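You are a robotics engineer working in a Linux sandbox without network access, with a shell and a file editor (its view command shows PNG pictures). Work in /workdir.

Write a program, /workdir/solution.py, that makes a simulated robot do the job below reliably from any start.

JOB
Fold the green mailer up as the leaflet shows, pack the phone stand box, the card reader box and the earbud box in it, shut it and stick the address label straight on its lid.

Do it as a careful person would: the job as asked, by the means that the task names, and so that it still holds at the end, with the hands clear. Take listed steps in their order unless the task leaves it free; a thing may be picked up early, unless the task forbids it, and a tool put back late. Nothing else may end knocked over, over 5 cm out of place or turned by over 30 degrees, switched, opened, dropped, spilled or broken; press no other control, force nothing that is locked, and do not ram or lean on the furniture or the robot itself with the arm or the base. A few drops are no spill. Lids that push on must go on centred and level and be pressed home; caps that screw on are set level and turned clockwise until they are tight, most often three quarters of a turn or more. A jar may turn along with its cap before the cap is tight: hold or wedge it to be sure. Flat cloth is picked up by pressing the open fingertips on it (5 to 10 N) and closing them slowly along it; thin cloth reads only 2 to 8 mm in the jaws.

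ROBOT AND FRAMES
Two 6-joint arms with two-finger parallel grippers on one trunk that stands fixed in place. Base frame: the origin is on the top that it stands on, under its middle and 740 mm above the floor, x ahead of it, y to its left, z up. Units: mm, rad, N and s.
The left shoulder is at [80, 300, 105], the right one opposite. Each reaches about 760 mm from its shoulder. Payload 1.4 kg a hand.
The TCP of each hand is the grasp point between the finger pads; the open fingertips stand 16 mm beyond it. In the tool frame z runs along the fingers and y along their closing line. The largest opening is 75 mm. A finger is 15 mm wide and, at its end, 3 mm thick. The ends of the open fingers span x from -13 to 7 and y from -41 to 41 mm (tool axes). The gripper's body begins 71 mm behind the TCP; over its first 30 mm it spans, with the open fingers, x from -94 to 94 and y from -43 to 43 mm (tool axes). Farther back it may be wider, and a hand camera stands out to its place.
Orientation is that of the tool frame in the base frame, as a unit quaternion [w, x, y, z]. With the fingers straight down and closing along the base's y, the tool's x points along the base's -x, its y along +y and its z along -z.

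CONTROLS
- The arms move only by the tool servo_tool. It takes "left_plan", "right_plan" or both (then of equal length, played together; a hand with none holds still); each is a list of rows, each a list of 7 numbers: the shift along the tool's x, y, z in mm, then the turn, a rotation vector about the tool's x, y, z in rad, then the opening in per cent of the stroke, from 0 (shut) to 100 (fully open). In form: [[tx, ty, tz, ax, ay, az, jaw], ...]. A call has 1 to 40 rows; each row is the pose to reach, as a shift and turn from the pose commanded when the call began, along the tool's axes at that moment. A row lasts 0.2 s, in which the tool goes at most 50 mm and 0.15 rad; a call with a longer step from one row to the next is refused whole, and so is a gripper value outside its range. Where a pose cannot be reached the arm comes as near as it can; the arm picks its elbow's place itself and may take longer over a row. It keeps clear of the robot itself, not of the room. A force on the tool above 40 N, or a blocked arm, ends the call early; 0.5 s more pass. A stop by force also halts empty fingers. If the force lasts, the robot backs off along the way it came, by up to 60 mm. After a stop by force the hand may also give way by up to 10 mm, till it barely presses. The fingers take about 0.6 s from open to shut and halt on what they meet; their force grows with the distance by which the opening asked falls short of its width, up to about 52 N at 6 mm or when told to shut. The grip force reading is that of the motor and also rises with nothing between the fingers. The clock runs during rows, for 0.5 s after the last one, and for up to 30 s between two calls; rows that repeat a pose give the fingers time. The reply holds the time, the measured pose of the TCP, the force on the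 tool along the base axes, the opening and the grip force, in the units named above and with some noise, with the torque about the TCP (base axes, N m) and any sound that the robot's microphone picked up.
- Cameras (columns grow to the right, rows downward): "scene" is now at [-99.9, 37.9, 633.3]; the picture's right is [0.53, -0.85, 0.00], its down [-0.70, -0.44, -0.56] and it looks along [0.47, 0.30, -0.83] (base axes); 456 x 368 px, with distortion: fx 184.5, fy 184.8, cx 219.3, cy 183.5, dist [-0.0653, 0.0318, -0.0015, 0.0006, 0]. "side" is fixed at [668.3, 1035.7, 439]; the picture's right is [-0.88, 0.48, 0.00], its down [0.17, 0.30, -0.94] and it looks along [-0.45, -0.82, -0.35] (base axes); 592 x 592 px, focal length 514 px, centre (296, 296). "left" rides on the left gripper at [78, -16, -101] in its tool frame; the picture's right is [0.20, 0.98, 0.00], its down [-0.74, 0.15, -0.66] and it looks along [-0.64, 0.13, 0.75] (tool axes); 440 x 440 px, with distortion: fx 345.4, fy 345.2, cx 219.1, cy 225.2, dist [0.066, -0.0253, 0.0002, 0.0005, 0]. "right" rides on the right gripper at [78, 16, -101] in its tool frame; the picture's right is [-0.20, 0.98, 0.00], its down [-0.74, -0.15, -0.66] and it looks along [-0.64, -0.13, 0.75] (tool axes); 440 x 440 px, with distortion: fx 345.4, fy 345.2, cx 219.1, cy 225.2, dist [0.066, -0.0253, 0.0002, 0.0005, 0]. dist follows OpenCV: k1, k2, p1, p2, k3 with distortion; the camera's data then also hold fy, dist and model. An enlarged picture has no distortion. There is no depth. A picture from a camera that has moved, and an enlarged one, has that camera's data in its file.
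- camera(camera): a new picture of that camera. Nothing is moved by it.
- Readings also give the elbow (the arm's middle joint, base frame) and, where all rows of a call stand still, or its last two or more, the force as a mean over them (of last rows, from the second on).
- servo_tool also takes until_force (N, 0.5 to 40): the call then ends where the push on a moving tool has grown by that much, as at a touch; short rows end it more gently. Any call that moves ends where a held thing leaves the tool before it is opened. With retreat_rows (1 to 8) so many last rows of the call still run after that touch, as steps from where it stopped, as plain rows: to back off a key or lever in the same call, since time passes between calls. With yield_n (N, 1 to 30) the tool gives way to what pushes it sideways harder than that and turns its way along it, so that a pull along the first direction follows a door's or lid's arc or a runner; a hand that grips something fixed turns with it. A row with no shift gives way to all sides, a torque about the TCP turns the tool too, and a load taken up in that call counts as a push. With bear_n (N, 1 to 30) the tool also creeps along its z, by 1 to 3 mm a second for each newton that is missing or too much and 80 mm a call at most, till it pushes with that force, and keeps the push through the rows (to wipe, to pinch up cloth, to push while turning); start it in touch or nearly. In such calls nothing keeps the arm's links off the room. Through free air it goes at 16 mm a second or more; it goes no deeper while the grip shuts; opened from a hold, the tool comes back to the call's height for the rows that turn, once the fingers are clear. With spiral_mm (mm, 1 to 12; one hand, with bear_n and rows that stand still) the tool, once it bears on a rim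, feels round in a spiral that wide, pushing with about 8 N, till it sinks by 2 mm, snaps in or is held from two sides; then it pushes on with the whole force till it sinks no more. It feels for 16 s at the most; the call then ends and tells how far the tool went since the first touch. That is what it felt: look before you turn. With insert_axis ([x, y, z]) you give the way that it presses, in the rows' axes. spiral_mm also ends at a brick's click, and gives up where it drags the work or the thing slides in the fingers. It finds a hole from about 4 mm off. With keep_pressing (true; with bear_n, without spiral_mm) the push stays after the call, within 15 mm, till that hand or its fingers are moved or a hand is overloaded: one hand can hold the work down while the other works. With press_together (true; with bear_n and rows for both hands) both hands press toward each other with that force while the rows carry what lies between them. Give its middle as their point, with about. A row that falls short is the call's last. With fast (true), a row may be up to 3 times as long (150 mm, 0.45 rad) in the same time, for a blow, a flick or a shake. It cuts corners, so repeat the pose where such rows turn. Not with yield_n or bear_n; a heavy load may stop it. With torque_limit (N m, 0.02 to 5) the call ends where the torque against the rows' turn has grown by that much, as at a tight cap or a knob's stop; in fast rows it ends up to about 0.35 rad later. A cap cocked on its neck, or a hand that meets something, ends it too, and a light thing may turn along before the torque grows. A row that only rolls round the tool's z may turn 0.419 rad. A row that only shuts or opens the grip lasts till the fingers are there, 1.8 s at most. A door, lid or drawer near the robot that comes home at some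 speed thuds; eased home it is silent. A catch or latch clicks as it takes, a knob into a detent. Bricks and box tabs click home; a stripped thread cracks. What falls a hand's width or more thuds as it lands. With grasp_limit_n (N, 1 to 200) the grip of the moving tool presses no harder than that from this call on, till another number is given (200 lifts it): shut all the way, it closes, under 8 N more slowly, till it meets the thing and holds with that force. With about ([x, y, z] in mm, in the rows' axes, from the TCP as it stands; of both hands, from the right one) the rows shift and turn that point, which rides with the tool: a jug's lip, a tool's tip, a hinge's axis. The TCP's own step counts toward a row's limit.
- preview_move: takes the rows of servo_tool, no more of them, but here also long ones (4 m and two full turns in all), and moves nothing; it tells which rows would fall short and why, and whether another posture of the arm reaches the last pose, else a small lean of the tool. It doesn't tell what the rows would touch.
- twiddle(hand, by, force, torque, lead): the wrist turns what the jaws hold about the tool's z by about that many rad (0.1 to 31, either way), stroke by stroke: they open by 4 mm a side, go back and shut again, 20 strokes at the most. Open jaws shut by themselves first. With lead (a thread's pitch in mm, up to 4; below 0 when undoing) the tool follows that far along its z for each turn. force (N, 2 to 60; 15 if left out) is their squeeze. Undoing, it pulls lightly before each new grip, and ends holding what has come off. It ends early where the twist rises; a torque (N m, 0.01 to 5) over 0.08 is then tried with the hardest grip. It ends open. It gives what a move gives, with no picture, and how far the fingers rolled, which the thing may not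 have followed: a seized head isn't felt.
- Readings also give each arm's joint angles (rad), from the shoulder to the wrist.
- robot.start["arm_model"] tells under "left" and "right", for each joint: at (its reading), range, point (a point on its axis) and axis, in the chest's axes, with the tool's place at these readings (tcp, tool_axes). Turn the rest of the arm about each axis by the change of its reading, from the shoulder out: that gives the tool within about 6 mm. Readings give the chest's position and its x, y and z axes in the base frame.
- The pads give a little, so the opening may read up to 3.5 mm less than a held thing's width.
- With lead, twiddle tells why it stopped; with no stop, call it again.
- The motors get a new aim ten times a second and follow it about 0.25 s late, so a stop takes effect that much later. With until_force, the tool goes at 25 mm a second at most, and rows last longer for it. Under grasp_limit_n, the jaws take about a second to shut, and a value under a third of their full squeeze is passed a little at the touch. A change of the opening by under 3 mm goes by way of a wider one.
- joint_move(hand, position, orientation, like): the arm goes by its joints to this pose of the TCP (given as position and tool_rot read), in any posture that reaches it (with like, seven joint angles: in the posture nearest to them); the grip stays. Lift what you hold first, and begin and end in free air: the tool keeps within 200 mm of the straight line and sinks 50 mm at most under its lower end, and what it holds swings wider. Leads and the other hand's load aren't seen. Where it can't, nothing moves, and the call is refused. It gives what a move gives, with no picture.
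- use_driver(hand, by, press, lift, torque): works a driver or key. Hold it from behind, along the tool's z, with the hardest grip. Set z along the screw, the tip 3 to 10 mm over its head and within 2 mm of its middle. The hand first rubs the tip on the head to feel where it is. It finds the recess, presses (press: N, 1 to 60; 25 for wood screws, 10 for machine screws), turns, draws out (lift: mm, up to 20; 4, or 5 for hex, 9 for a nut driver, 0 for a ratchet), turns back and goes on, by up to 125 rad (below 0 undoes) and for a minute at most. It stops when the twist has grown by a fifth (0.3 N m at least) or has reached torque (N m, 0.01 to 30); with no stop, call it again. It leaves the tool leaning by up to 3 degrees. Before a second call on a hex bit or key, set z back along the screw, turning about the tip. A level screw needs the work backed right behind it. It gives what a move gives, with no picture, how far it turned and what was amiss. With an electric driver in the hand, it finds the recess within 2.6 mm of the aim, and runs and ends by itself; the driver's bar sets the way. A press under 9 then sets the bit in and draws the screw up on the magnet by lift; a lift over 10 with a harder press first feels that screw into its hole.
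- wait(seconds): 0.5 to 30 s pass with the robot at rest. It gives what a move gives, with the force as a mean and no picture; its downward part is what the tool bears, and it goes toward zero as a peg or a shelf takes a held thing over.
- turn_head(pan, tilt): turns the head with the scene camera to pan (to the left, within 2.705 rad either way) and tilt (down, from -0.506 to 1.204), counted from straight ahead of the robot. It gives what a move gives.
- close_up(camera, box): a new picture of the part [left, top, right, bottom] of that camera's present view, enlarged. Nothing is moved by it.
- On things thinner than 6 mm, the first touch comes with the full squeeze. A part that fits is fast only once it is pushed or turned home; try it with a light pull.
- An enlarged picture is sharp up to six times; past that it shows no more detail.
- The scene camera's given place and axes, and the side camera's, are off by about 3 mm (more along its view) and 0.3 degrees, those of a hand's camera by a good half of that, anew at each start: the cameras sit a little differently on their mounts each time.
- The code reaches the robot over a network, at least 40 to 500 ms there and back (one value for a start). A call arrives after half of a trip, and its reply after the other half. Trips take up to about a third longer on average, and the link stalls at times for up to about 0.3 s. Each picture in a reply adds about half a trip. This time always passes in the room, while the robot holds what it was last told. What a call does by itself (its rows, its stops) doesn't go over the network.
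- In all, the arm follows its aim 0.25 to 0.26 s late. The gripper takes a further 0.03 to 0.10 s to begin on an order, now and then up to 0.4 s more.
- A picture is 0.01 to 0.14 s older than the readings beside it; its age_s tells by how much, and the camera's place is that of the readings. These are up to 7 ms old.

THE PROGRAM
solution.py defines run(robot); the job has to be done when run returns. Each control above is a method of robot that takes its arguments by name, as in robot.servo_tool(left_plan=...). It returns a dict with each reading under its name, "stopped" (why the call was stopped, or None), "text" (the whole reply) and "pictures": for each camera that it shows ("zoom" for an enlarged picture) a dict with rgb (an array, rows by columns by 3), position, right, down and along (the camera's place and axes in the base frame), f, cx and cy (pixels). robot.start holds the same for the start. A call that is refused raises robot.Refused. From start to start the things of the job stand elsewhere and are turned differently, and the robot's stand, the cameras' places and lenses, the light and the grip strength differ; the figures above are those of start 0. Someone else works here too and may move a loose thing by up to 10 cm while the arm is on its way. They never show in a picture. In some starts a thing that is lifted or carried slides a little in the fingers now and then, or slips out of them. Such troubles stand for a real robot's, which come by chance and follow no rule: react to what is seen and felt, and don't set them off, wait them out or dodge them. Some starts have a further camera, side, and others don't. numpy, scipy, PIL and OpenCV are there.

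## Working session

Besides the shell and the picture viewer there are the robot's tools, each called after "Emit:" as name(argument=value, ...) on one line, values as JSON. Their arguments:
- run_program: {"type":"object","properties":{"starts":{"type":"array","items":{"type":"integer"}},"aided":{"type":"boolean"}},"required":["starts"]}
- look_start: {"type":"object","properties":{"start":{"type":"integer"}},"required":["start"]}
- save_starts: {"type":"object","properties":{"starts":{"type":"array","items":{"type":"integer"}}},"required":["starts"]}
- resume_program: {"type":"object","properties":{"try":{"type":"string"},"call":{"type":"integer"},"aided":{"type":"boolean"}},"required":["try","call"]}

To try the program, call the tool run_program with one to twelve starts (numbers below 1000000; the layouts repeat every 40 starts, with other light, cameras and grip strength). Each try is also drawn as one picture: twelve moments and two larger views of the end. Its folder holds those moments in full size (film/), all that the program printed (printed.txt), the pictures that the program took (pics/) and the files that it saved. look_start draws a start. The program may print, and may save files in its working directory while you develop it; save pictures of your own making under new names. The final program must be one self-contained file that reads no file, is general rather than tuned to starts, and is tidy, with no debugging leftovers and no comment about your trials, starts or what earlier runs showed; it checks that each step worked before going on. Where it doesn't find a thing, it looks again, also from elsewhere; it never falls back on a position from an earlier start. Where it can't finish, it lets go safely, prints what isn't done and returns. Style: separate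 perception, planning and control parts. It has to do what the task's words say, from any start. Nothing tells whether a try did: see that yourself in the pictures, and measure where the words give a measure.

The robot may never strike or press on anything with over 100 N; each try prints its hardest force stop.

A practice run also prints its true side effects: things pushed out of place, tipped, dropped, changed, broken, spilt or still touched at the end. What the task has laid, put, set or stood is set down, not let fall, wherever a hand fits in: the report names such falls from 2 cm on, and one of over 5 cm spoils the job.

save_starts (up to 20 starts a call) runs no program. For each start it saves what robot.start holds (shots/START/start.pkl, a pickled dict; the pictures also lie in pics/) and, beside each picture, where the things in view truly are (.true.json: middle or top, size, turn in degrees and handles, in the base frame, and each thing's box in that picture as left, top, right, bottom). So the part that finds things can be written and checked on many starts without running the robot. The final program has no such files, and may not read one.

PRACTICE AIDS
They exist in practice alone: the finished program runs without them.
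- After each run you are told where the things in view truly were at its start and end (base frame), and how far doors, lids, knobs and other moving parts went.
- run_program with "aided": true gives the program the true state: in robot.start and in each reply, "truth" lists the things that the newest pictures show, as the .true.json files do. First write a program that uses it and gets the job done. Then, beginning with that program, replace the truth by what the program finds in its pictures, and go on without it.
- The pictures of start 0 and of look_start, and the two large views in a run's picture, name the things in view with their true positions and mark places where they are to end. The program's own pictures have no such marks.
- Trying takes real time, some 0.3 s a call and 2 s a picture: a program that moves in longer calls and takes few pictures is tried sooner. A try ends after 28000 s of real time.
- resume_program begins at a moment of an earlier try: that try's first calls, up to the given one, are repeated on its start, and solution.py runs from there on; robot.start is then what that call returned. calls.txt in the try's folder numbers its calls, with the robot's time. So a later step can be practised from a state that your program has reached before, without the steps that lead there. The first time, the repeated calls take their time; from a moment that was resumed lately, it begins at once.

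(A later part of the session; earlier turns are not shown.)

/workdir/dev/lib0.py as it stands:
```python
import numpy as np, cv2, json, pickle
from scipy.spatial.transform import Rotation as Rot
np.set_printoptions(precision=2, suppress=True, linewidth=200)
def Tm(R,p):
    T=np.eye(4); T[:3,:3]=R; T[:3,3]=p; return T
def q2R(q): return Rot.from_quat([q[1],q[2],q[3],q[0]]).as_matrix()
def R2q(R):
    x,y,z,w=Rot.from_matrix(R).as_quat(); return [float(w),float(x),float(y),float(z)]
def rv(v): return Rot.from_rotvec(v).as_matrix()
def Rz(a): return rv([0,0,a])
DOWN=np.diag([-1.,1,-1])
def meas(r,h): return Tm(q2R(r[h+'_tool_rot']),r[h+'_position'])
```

```bash
cd /workdir; R=runs/005_start0; head -c 4500 $R/printed.txt | grep -v '^right_\|^chest'; ls $R/pics | grep png | tr '\n' ' '
cat > dev/mont.py <<'E'
import sys,cv2,numpy as np,glob
# usage: mont.py cols size files...
cols=int(sys.argv[1]); S=int(sys.argv[2]); fs=sys.argv[3:]
ims=[]
for f in fs:
    im=cv2.imread(f); h,w=im.shape[:2]; k=S/max(h,w)
    im=cv2.resize(im,(int(w*k),int(h*k)),interpolation=cv2.INTER_AREA if k<1 else cv2.INTER_CUBIC)
    cv2.putText(im,f.split('/')[-1][:-4],(3,14),0,0.5,(0,255,255),1); ims.append(im)
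H=max(i.shape[0] for i in ims); W=max(i.shape[1] for i in ims)
out=np.zeros((H*((len(ims)+cols-1)//cols),W*min(cols,len(ims)),3),np.uint8)
for i,im in enumerate(ims): out[i//cols*H:i//cols*H+im.shape[0],i%cols*W:i%cols*W+im.shape[1]]=im
cv2.imwrite('/workdir/m.png',out)
E
python3 dev/mont.py 4 592 $R/pics/*zoom.png
```

```text
{'stopped': None, 'text': 'left hand would fall short: row 2 (row 2: joint 4 at its end (1 is at the shoulder); short by 277.0 mm and 0.0 rad; no clear posture reaches the last pose from here)', 'left hand would fall short': 'row 2 (row 2: joint 4 at its end (1 is at the shoulder); short by 277.0 mm and 0.0 rad; no clear posture reaches the last pose from here)', 'pictures': {}}
time_s: 1.3
left_position: [394.3, 297.1, 103.8]
left_tool_rot: [-0.01, -0.004, 1.0, -0.004]
left_force: [6.2, -0.8, 1.4]
left_moment: [0.0, 0.04, 0.04]
left_gripper_width: 75.0
left_finger_force: 0.1
left_joint angles: [0.003, 0.433, 0.0, 1.384, 1.344, 1.564, 0.012]
left_elbow: [193.3, 301.5, 344.6]
left joints allow a turn about the tool's z of: [2.094, -2.094]
head pan, tilt: [0.562, 0.977]
dict_keys(['stopped', 'text', 'time_s', 'left_position', 'left_tool_rot', 'left_force', 'left_moment', 'left_gripper_width', 'left_finger_force', 'left_joint angles', 'left_elbow', 'right_position', 'right_tool_rot', 'right_force', 'right_moment', 'right_gripper_width', 'right_finger_force', 'right_joint angles', 'right_elbow', "left joints allow a turn about the tool's z of", 'chest position', 'chest axes', 'head pan, tilt', 'pictures']) dict_keys([])
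[0, 0, 30] 2.3 [395.4, 297.2, 76.6] [-0.004, -0.004, 1.0, -0.004] [-1.4, 0.5, 1.1] [0.003, 0.435, 0.0, 1.489, 1.229, 1.564, 0.012] None []
[0, 30, 0] 3.4 [398.3, 325.7, 74.0] [0.003, -0.013, 1.0, -0.003] [-4.7, 0.2, 0.1] [-0.073, 0.435, 0.0, 1.494, 1.206, 1.566, -0.047] None []
[0, -30, 0] 4.4 [398.5, 298.8, 72.9] [0.002, 0.004, 1.0, -0.004] [3.1, -1.3, 1.4] [0.002, 0.436, 0.0, 1.497, 1.206, 1.564, -0.007] None []
[30, 0, 0] 5.4 [367.5, 297.6, 72.6] [-0.005, 0.0, 1.0, -0.004] [5.3, -0.5, 1.5] [0.003, 0.328, 0.0, 1.651, 1.171, 1.564, 0.005] None []
[-30, 0, 0] 6.4 [402.1, 297.3, 73.0] [0.013, 0.0, 1.0, -0.003] [-4.9, 0.0, -1.5] [0.003, 0.428, 0.0, 1.506, 1.182, 1.564, 0.005] None []
[0, 0, -30] 7.5 [404.3, 297.3, 99.9] [0.013, -0.001, 1.0, -0.003] [0.3, 0.6, -1.9] [0.003, 0.429, 0.0, 1.396, 1.29, 1.564, 0.005] None []
[0, 0, 3] 8.5 [398.7, 297.0, 100.0] [0.002, -0.001, 1.0, -0.003] [5.7, 0.4, 0.8] [0.005, 0.429, 0.0, 1.4, 1.309, 1.564, 0.005] None []
[0, 0, 3] 9.5 [398.3, 297.2, 98.3] [0.001, -0.001, 1.0, -0.003] [4.0, 0.5, 1.6] [0.003, 0.429, 0.0, 1.407, 1.304, 1.564, 0.005] None []
[0, 0, 3] 10.5 [398.8, 297.5, 95.2] [0.001, -0.001, 1.0, -0.003] [2.7, 0.1, 2.0] [0.003, 0.429, 0.0, 1.417, 1.292, 1.564, 0.005] None []
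[0, 0, -3] 11.6 [400.3, 297.3, 96.3] [0.004, -0.001, 1.0, -0.003] [-4.0, -0.2, -2.7] [0.003, 0.429, 0.0, 1.412, 1.29, 1.564, 0.005] None []
[0, 0, -3] 12.6 [400.5, 297.1, 97.9] [0.005, -0.001, 1.0, -0.003] [-2.0, 0.2, -2.8] [0.005, 0.429, 0.0, 1.407, 1.295, 1.564, 0.005] None []
[0, 0, -3] 13.6 [400.8, 296.9, 101.3] [0.005, 0.0, 1.0, -0.003] [-1.3, 0.0, -3.6] [0.005, 0.429, 0.0, 1.393, 1.307, 1.564, 0.005] None []
[2, 0, 0] 14.7 [399.8, 297.1, 102.1] [0.005, -0.001, 1.0, -0.003] [7.1, 1.6, 2.2] [0.005, 0.426, 0.0, 1.395, 1.311, 1.564, 0.005] None []
[2, 0, 0] 15.7 [396.1, 297.3, 101.3] [0.002, -0.001, 1.0, -0.003] [7.2, -0.5, 1.6] [0.005, 0.417, 0.0, 1.412, 1.309, 1.564, 0.005] None []
[2, 0, 0] 16.7 [394.0, 297.1, 102.4] [0.002, -0.001, 1.0, -0.003] [7.8, 0.9, 1.3] [0.003, 0.408, 0.0, 1.421, 1.309, 1.564, 0.005] None []
[0, 2, 0] 17.7 [393.4, 298.9, 102.2] [0.001, -0.003, 1.0, -0.003] [5.6, -0.3, 0.6] [0.0, 0.408, 0.0, 1.422, 1.309, 1.564, 0.005] None []
[0, 2, 0] 18.7 [393.0, 300.8, 102.2] [0.001, -0.006, 1.0, -0.003] [7.3, -0.4, 1.8] [-0.007, 0.407, 0.0, 1.424, 1.309, 1.564, 0.005] None []
[0, 2, 0] 19.8 [393.2, 302.5, 102.0] [0.001, -0.008, 1.0, -0.003] [5.3, -0.3, 0.9] [-0.012, 0.407, 0.0, 1.424, 1.309, 1.564, 0.005] None []
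time_s: 21.0
left_position: [402.8, 398.5, 100.1]
left_tool_rot: [0.006, -0.016, 1.0, 0.002]
left_force: [-7.3, -1.2, -2.2]
left_moment: [-0.07, -0.06, 0.06]
left_gripper_width: 75.0
left_finger_force: 0.0
left_joint angles: [-0.253, 0.489, 0.0, 1.311, 1.328, 1.573, -0.22]
left_elbow: [197.3, 336.8, 337.1]
000_left.png 000_right.png 000_scene.png 000_side.png 025_zoom.png 028_zoom.png 030_zoom.png 032_zoom.png 033_left.png 
```

View /workdir/m.png

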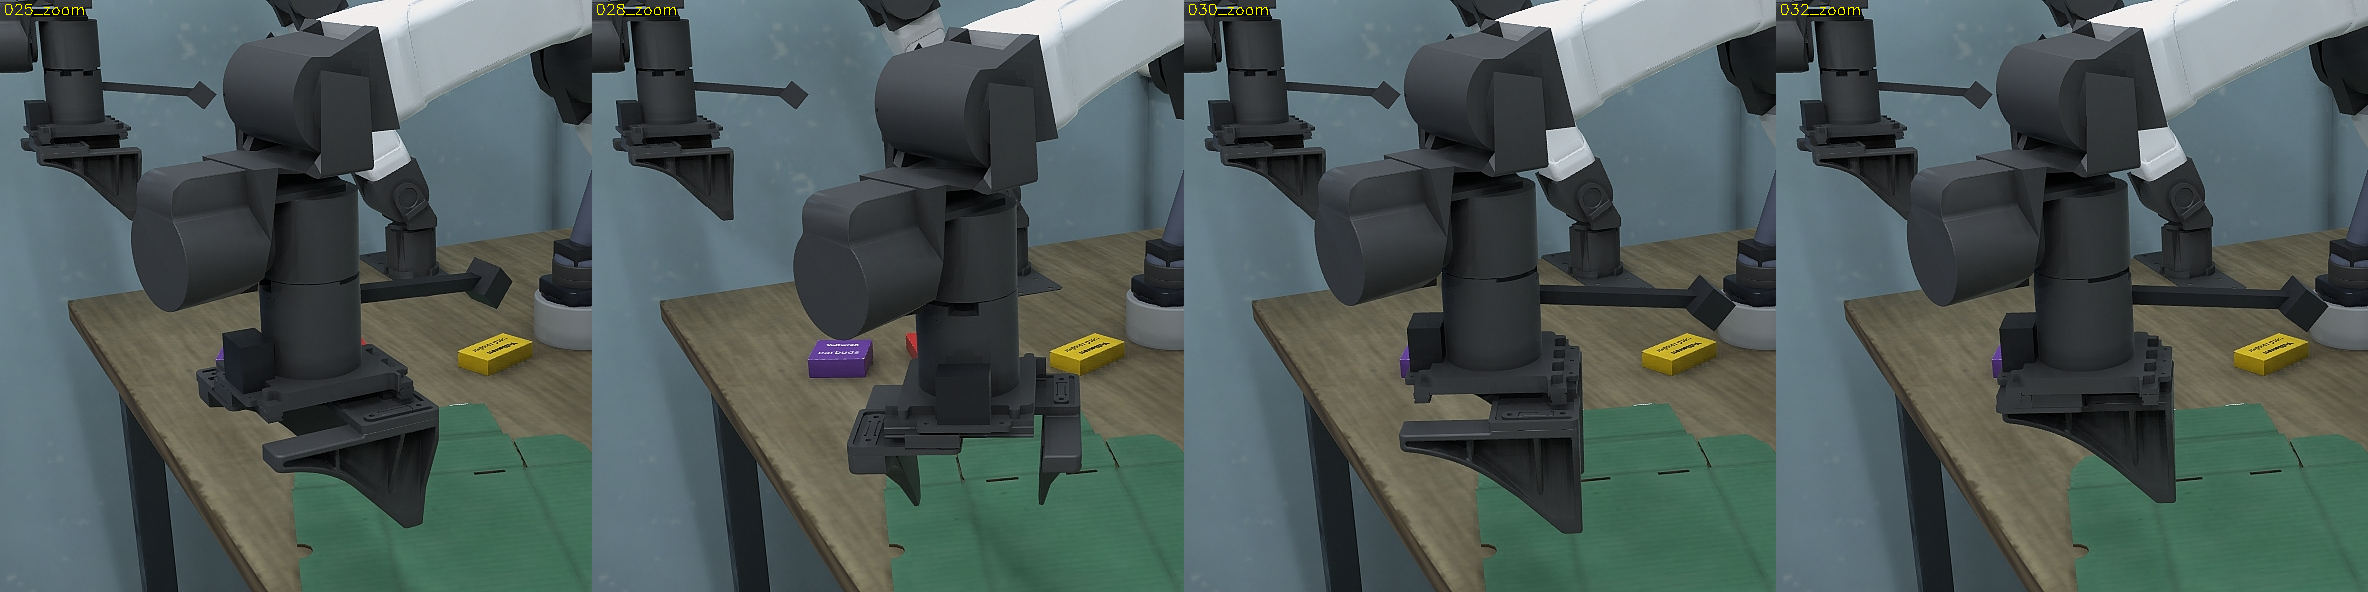

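```bash
cd /workdir; cat > dev/e.py <<'E'
def run(robot):
    S=[]
    def snap(tag,cam,box,r):
        p=robot.close_up(camera=cam,box=box)['pictures']['zoom']; S.append((tag,p,{k:v for k,v in r.items() if k not in('pictures','text','truth')}))
    c=robot.start['pictures']['side']
    def boxat(c,P,half):
        d=np.array(P)-c['position']; z=d@c['along']; u=c['cx']+c['f']*(d@c['right'])/z; v=c['cy']+c['f']*(d@c['down'])/z; h=c['f']*half/z
        return [int(u-h),int(v-h),int(u+h),int(v+h)]
    P=np.array([380,560,230.])
    w=P-c['position']; w/=np.linalg.norm(w)
    ex=np.array(c['right']); ex=ex-w*(ex@w); ex/=np.linalg.norm(ex)
    ez=np.cross(w,ex)
    if ez[2]>0: ez=-ez
    for tag,R in [('xz',np.c_[ex,np.cross(ez,ex),ez]),('yz',np.c_[np.cross(ex,ez),ex,ez]),('yz2',np.c_[np.cross(-ex,ez),-ex,ez])]:
      for PP in [P,P-[0,0,60],P-[0,0,110]]:
        try:
            r=robot.joint_move(hand='left',position=list(PP),orientation=R2q(R))
        except robot.Refused as e: print(tag,e); continue
        r=robot.servo_tool(left_plan=[[0,0,0,0,0,0,100]])
        snap(tag,'side',boxat(c,PP-R[:,2]*60-R[:,0]*10,130),r); snap(tag,'side',boxat(c,PP-R[:,2]*30-R[:,0]*20,75),r)
        r=robot.servo_tool(left_plan=[[0,0,0,0,0,0,0]])
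        snap(tag,'side',boxat(c,PP-R[:,2]*30-R[:,0]*20,75),r)
        break
    r=robot.joint_move(hand='left',position=[100,700,300],orientation=R2q(Rz(1.4)@rv([0,-1.2,0])@DOWN))
    r=robot.turn_head(pan=0.7,tilt=1.0)
    c=robot.camera(camera='scene')['pictures']['scene']
    for P in [[300,150,0],[350,330,0],[300,500,0],[120,480,0],[80,300,0]]:
        snap('blank','scene',boxat(c,P,170),r)
    pickle.dump(S,open('snaps.pkl','wb'))
E
cat dev/lib0.py dev/e.py > solution.py
```

```text
(no output)
```

Emit:
run_program(starts=[0])

```text
start 0: the program ran to its end; ended at 19 s after 24 calls; force stops 0; side effects: none; picture: runs/006_start0/film.png
truly, at the start (base frame, mm): green mailer middle [305.0, 333.0, 2.0], turned 73.0 degrees; phone stand box middle [251.0, -45.0, 9.0], turned 80.0 degrees; green mailer inside top [301.0, 335.0, 3.0], turned 73.0 degrees; card reader box middle [118.0, 27.0, 9.0], turned 21.0 degrees; earbud box middle [341.0, -77.0, 10.0], turned 153.0 degrees; address label middle [181.0, 617.0, 75.0], turned 76.0 degrees; green mailer front wall middle [394.0, 306.0, 2.0], turned to 0.0 degrees (shut 90.0, open 0.0); green mailer left front ear middle [356.0, 184.0, 2.0], turned to -0.0 degrees (shut 90.0, open 0.0); green mailer right front ear middle [431.0, 428.0, 2.0], turned to -0.0 degrees (shut 90.0, open 0.0); green mailer left outer wall middle [265.0, 203.0, 2.0], turned to 0.0 degrees (shut 90.0, open 0.0); green mailer right outer wall middle [345.0, 463.0, 2.0], turned to 0.0 degrees (shut 90.0, open 0.0); green mailer left wall top middle [254.0, 169.0, 2.0], turned to 0.0 degrees (shut 90.0, open 0.0); green mailer back wall middle [215.0, 361.0, 2.0], turned to -0.0 degrees (shut 90.0, open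 0.0); green mailer right wall top middle [355.0, 498.0, 2.0], turned to 0.0 degrees (shut 90.0, open 0.0); green mailer left inner wall middle [244.0, 135.0, 2.0], turned to 0.0 degrees (shut 90.0, open 0.0); green mailer left back ear middle [179.0, 239.0, 2.0], turned to 0.0 degrees (shut 90.0, open 0.0)
truly, at the end (base frame, mm): green mailer middle [305.0, 333.0, 2.0], turned 73.0 degrees; phone stand box middle [251.0, -45.0, 9.0], turned 80.0 degrees; green mailer inside top [301.0, 335.0, 3.0], turned 73.0 degrees; card reader box middle [118.0, 27.0, 9.0], turned 21.0 degrees; earbud box middle [341.0, -77.0, 10.0], turned 153.0 degrees; address label middle [181.0, 617.0, 75.0], turned 76.0 degrees; label feeder middle [145.0, 626.0, 38.0], turned 76.0 degrees; green mailer right lid wing middle [160.0, 499.0, 2.0], turned to 0.0 degrees (shut 90.0, open 0.0); green mailer right back ear middle [253.0, 482.0, 2.0], turned to 0.0 degrees (shut 90.0, open 0.0); green mailer tuck flap middle [42.0, 414.0, 2.0], turned to -0.0 degrees (shut 90.0, open 0.0); green mailer lid middle [126.0, 388.0, 2.0], turned to -0.0 degrees (shut 90.0, open 0.0); green mailer right inner wall middle [365.0, 531.0, 2.0], turned to 0.0 degrees (shut 90.0, open 0.0); green mailer right wall top middle [355.0, 498.0, 2.0], turned to 0.0 degrees (shut 90.0, open 0.0); green mailer right outer wall middle [345.0, 463.0, 2.0], turned to 0.0 degrees (shut 90.0, open 0.0)
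truly, parts that move: green mailer front wall turns from 90 (shut) to 0 (open) degrees: 0 at the start, 0 to 0 on the way, 0 at the end; green mailer left front ear turns from 90 (shut) to 0 (open) degrees: -0 at the start, -0 to -0 on the way, -0 at the end; green mailer right front ear turns from 90 (shut) to 0 (open) degrees: -0 at the start, -0 to -0 on the way, -0 at the end; green mailer left outer wall turns from 90 (shut) to 0 (open) degrees: 0 at the start, 0 to 0 on the way, 0 at the end; green mailer right outer wall turns from 90 (shut) to 0 (open) degrees: 0 at the start, 0 to 0 on the way, 0 at the end; green mailer left wall top turns from 90 (shut) to 0 (open) degrees: 0 at the start, 0 to 0 on the way, 0 at the end; green mailer back wall turns from 90 (shut) to 0 (open) degrees: -0 at the start, -0 to -0 on the way, -0 at the end; green mailer right wall top turns from 90 (shut) to 0 (open) degrees: 0 at the start, 0 to 0 on the way, 0 at the end
yz it found no way there; nothing moved
yz2 it found no way there; nothing moved
yz2 it found no way there; nothing moved
yz2 it found no way there; nothing moved
```

```bash
cd /workdir; find . -name snaps.pkl; cat > dev/t1.py <<'E'
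exec(open('/workdir/dev/lib0.py').read())
import glob
S=pickle.load(open(glob.glob('/workdir/runs/006_start0/**/snaps.pkl',recursive=True)[0],'rb'))
def proj(c,P):
    d=P-c['position']; z=d@c['along']; return np.stack([c['cx']+c['f']*(d@c['right'])/z,c['cy']+c['f']*(d@c['down'])/z],-1).astype(np.float32)
ims=[]
for tag,c,r in S:
    if tag=='blank': continue
    T=meas(r,'left'); k=3
    a,b=np.meshgrid(np.arange(-110,110,1/k),np.arange(-190,30,1/k))
    yy=0
    if tag=='xz': L=np.stack([a,0*a,b],-1)
    else: L=np.stack([0*a,a,b],-1)
    uv=proj(c,L@T[:3,:3].T+T[:3,3]); im=cv2.remap(c['rgb'][:,:,::-1].copy(),uv[...,0],uv[...,1],cv2.INTER_LINEAR)
    im=(255*(im/255.)**0.5).astype(np.uint8)
    for g in range(-100,110,20): cv2.line(im,((g+110)*k,0),((g+110)*k,660),(0,255,255) if g==0 else (0,160,0),1)
    for g in range(-180,30,20): cv2.line(im,(0,(g+190)*k),(660,(g+190)*k),(0,255,255) if g==0 else (0,160,0),1)
    ims.append(im)
cv2.imwrite('/workdir/m.png',np.vstack([np.hstack(ims[:3]),np.hstack(ims[3:6])]))
# blank
k=3; th=np.radians(-17.0); M=np.array([304.7,333.3,3])
a,b=np.meshgrid(np.arange(-260,260,1/k),np.arange(-320,150,1/k))
P=np.stack([b,a,0*a],-1)@Rz(th).T+M
out=np.zeros(a.shape+(3,),np.uint8)
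for tag,c,r in S:
    if tag!='blank': continue
    uv=proj(c,P); im=cv2.remap(c['rgb'][:,:,::-1].copy(),uv[...,0],uv[...,1],cv2.INTER_LINEAR)
    h,w=c['rgb'].shape[:2]; m=(uv[...,0]>1)&(uv[...,0]<w-2)&(uv[...,1]>1)&(uv[...,1]<h-2); out[m]=im[m]
out=cv2.convertScaleAbs(out,alpha=1.6)
cv2.imwrite('/workdir/blank.png',out)
E
python3 dev/t1.py
```

```text
./runs/006_start0/snaps.pkl
```

View /workdir/m.png

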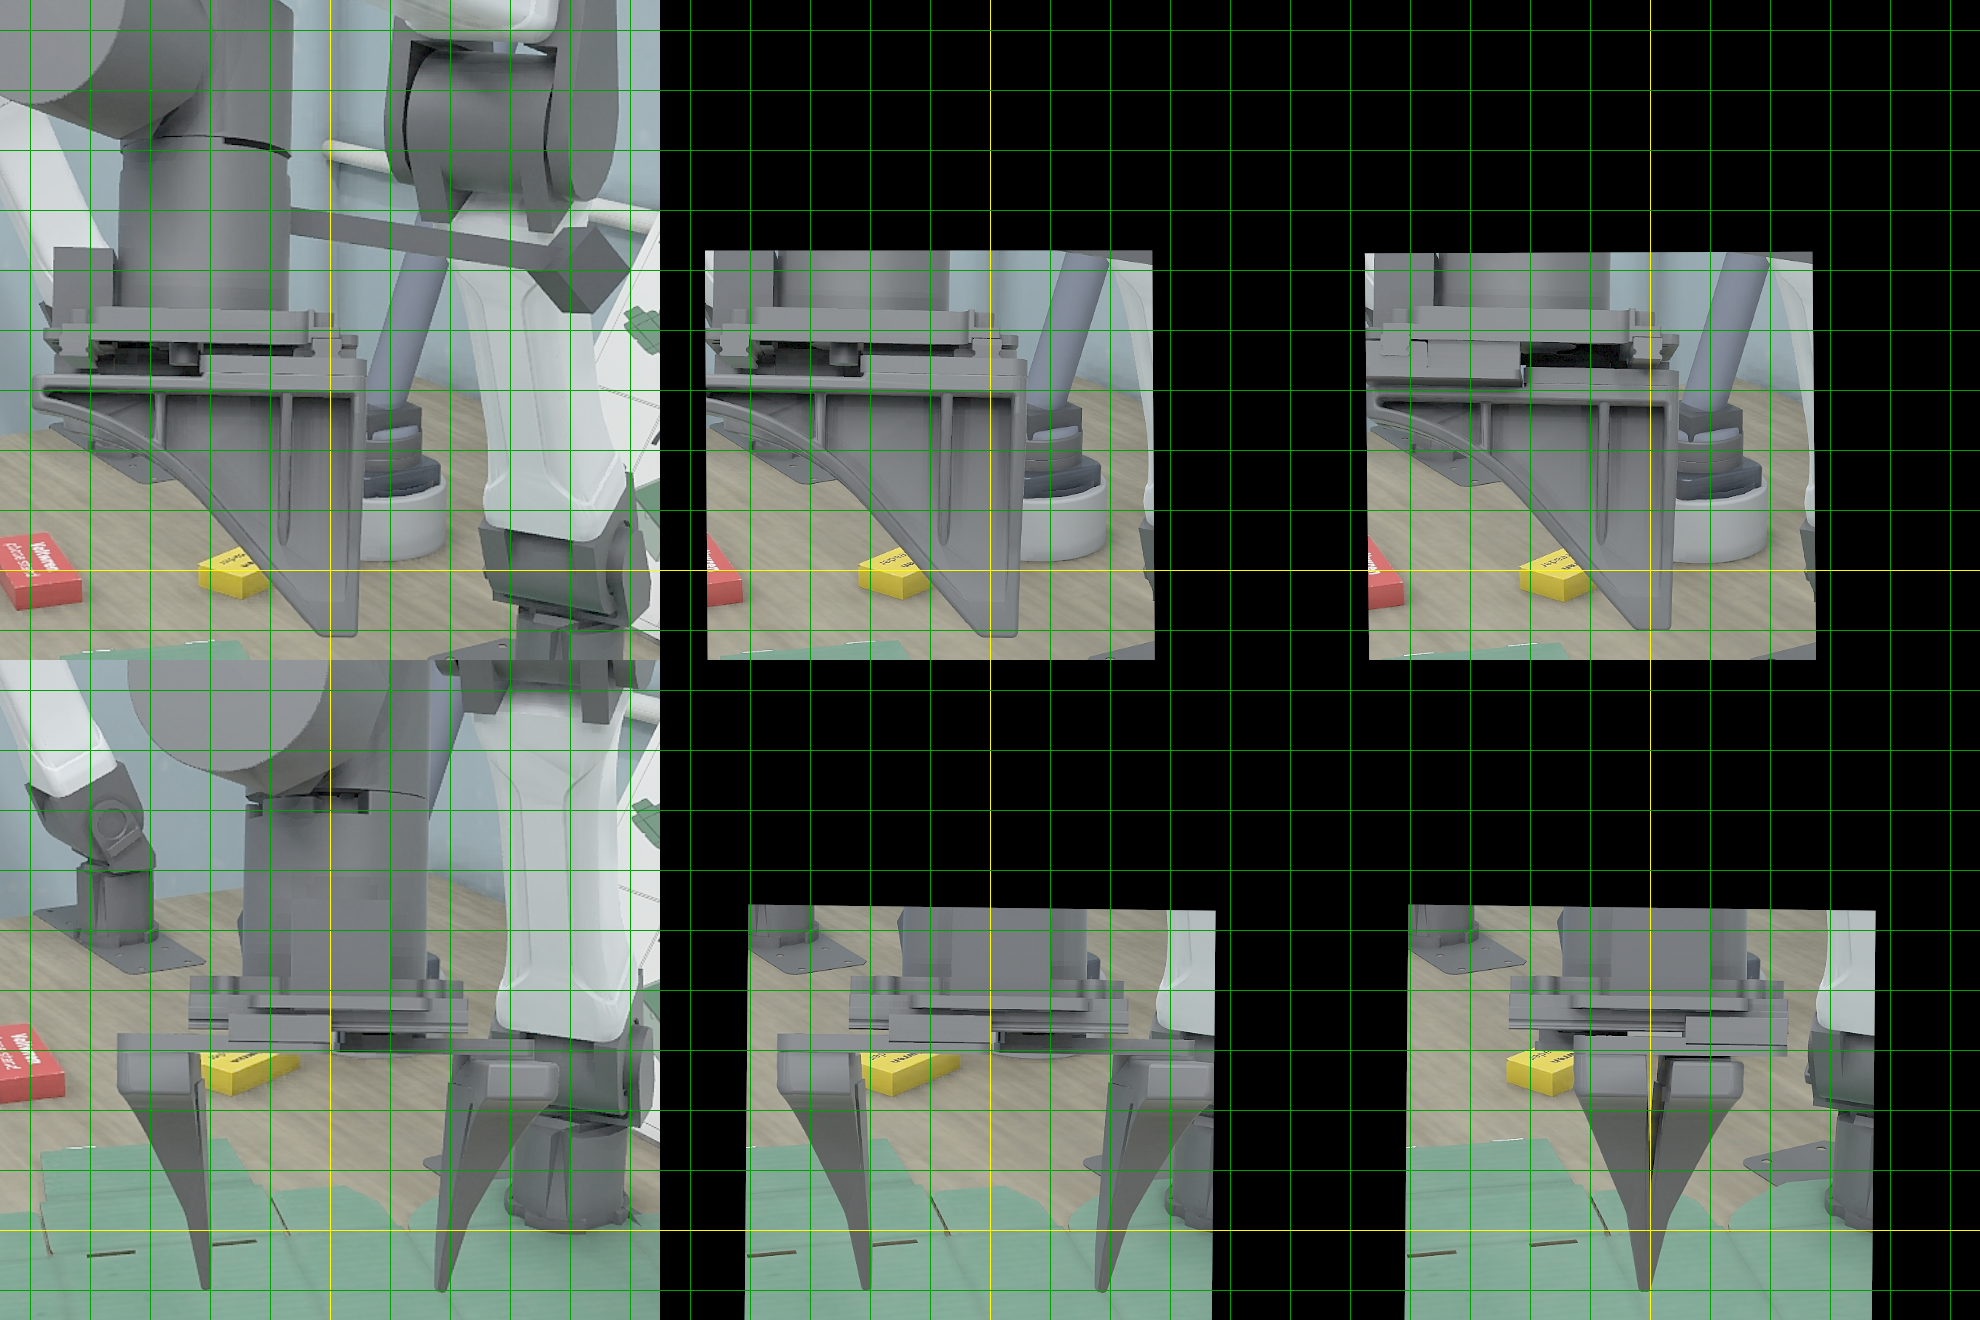

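View /workdir/blank.png

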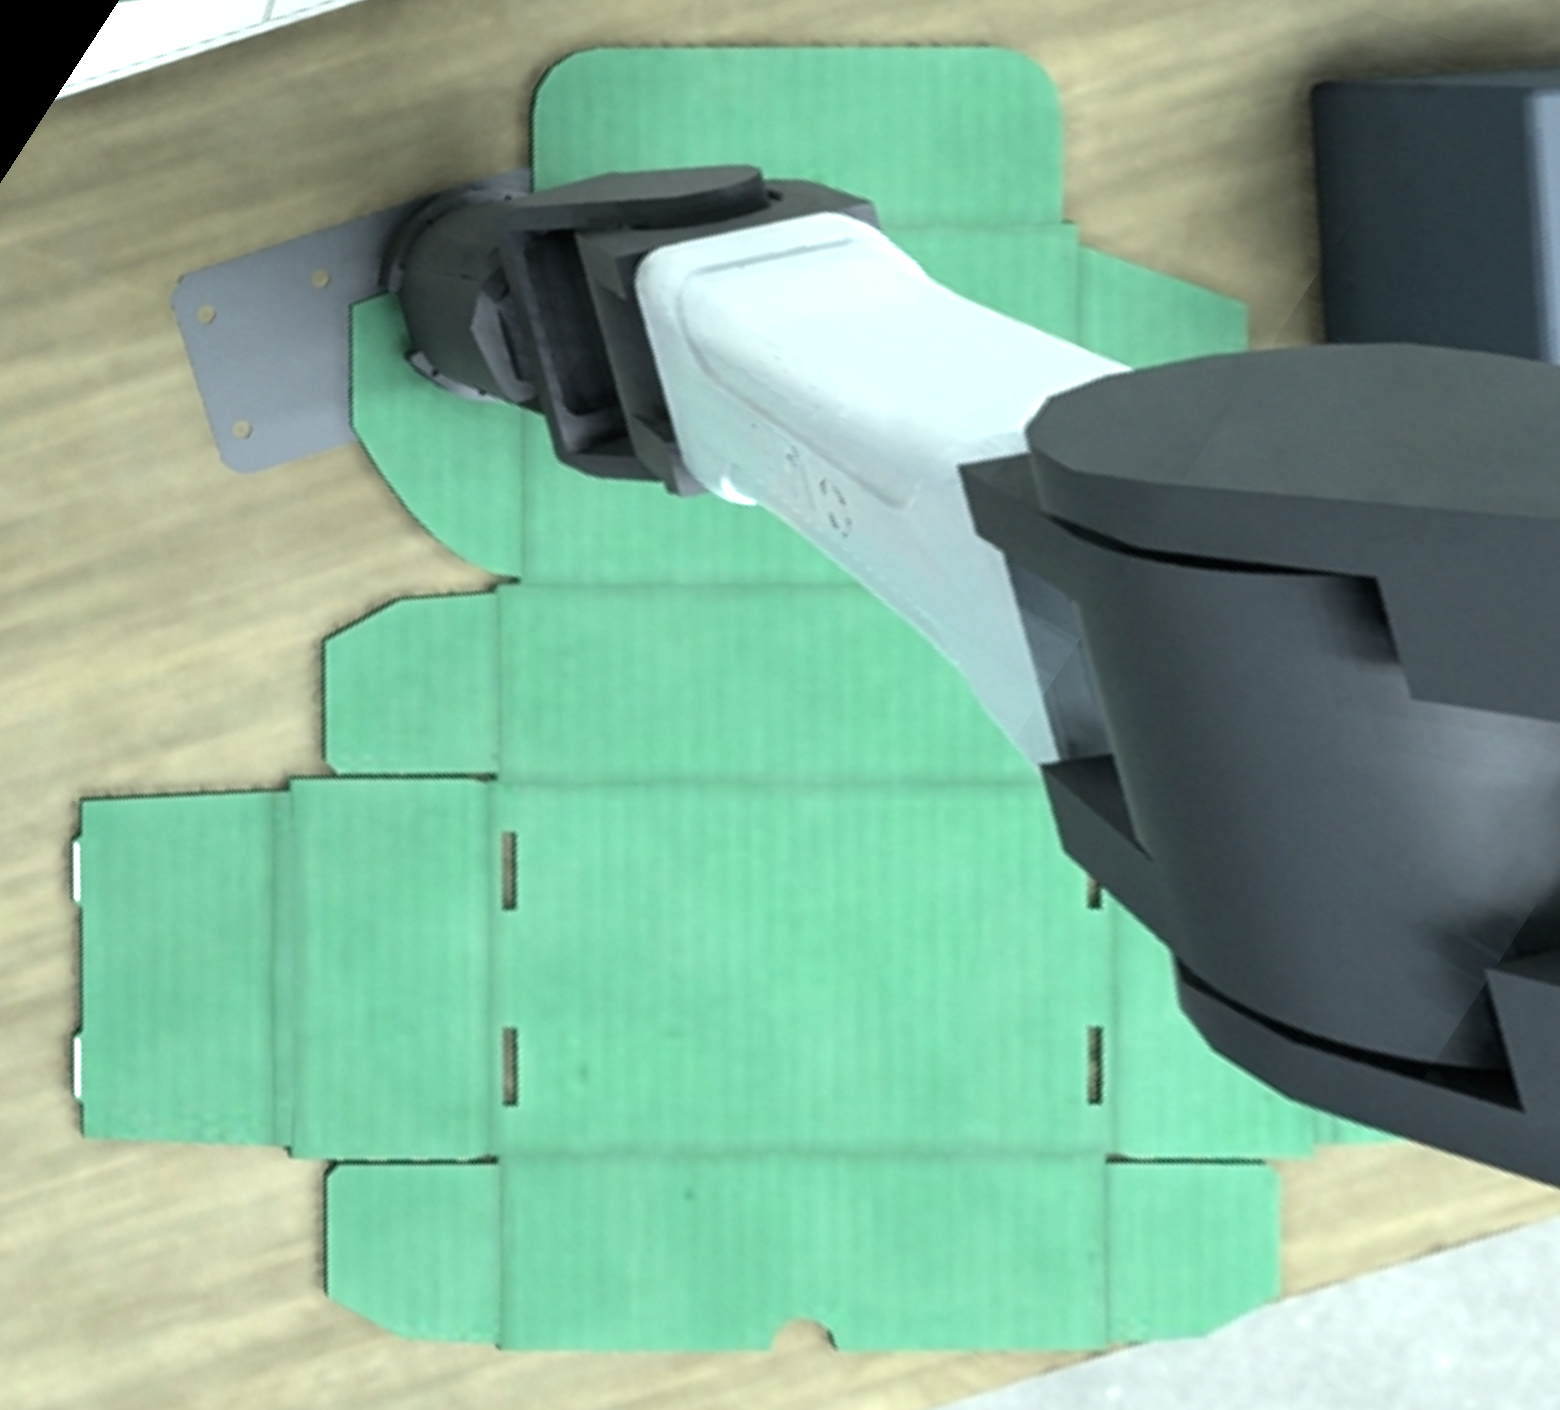

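```bash
cd /workdir
cat > dev/t2.py <<'E'
exec(open('/workdir/dev/lib0.py').read())
def projd(c,P):
    d=P-np.array(c['position']); z=d@c['along']; x=(d@c['right'])/z; y=(d@c['down'])/z
    ok=(z>0)&(x*x+y*y<2.6)
    if 'dist' in c:
        k1,k2,p1,p2,k3=c['dist']; r=x*x+y*y; g=1+k1*r+k2*r*r
        x,y=x*g+2*p1*x*y+p2*(r+2*x*x),y*g+p1*(r+2*y*y)+2*p2*x*y
    uv=np.stack([c['cx']+c['f']*x,c['cy']+c.get('fy',c['f'])*y],-1).astype(np.float32); uv[~ok]=-10
    return uv
ims=[]
for s in range(40):
    d=pickle.load(open(f'/workdir/shots/{s}/start.pkl','rb'))
    y,x=np.meshgrid(np.arange(850,-850,-4.5),np.arange(800,-250,-4.5)); P=np.stack([x,y,0*x],-1)
    c=d['pictures']['scene']; uv=projd(c,P); im=cv2.remap(c['rgb'][:,:,::-1].copy(),uv[...,0],uv[...,1],cv2.INTER_LINEAR)
    im=cv2.convertScaleAbs(im,alpha=1.4)
    for g in [0,400]: cv2.line(im,(0,int((800-g)/4.5)),(400,int((800-g)/4.5)),(0,255,255),1)
    for g in [-300,300]: cv2.circle(im,(int((850-g)/4.5),int(740/4.5)),4,(0,0,255),-1)
    cv2.putText(im,str(s),(3,18),0,0.7,(255,255,255),2); ims.append(im)
cv2.imwrite('/workdir/m.png',np.vstack([np.hstack(ims[i*5:i*5+5]) for i in range(8)]))
E
python3 dev/t2.py
```

```text
(no output)
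```

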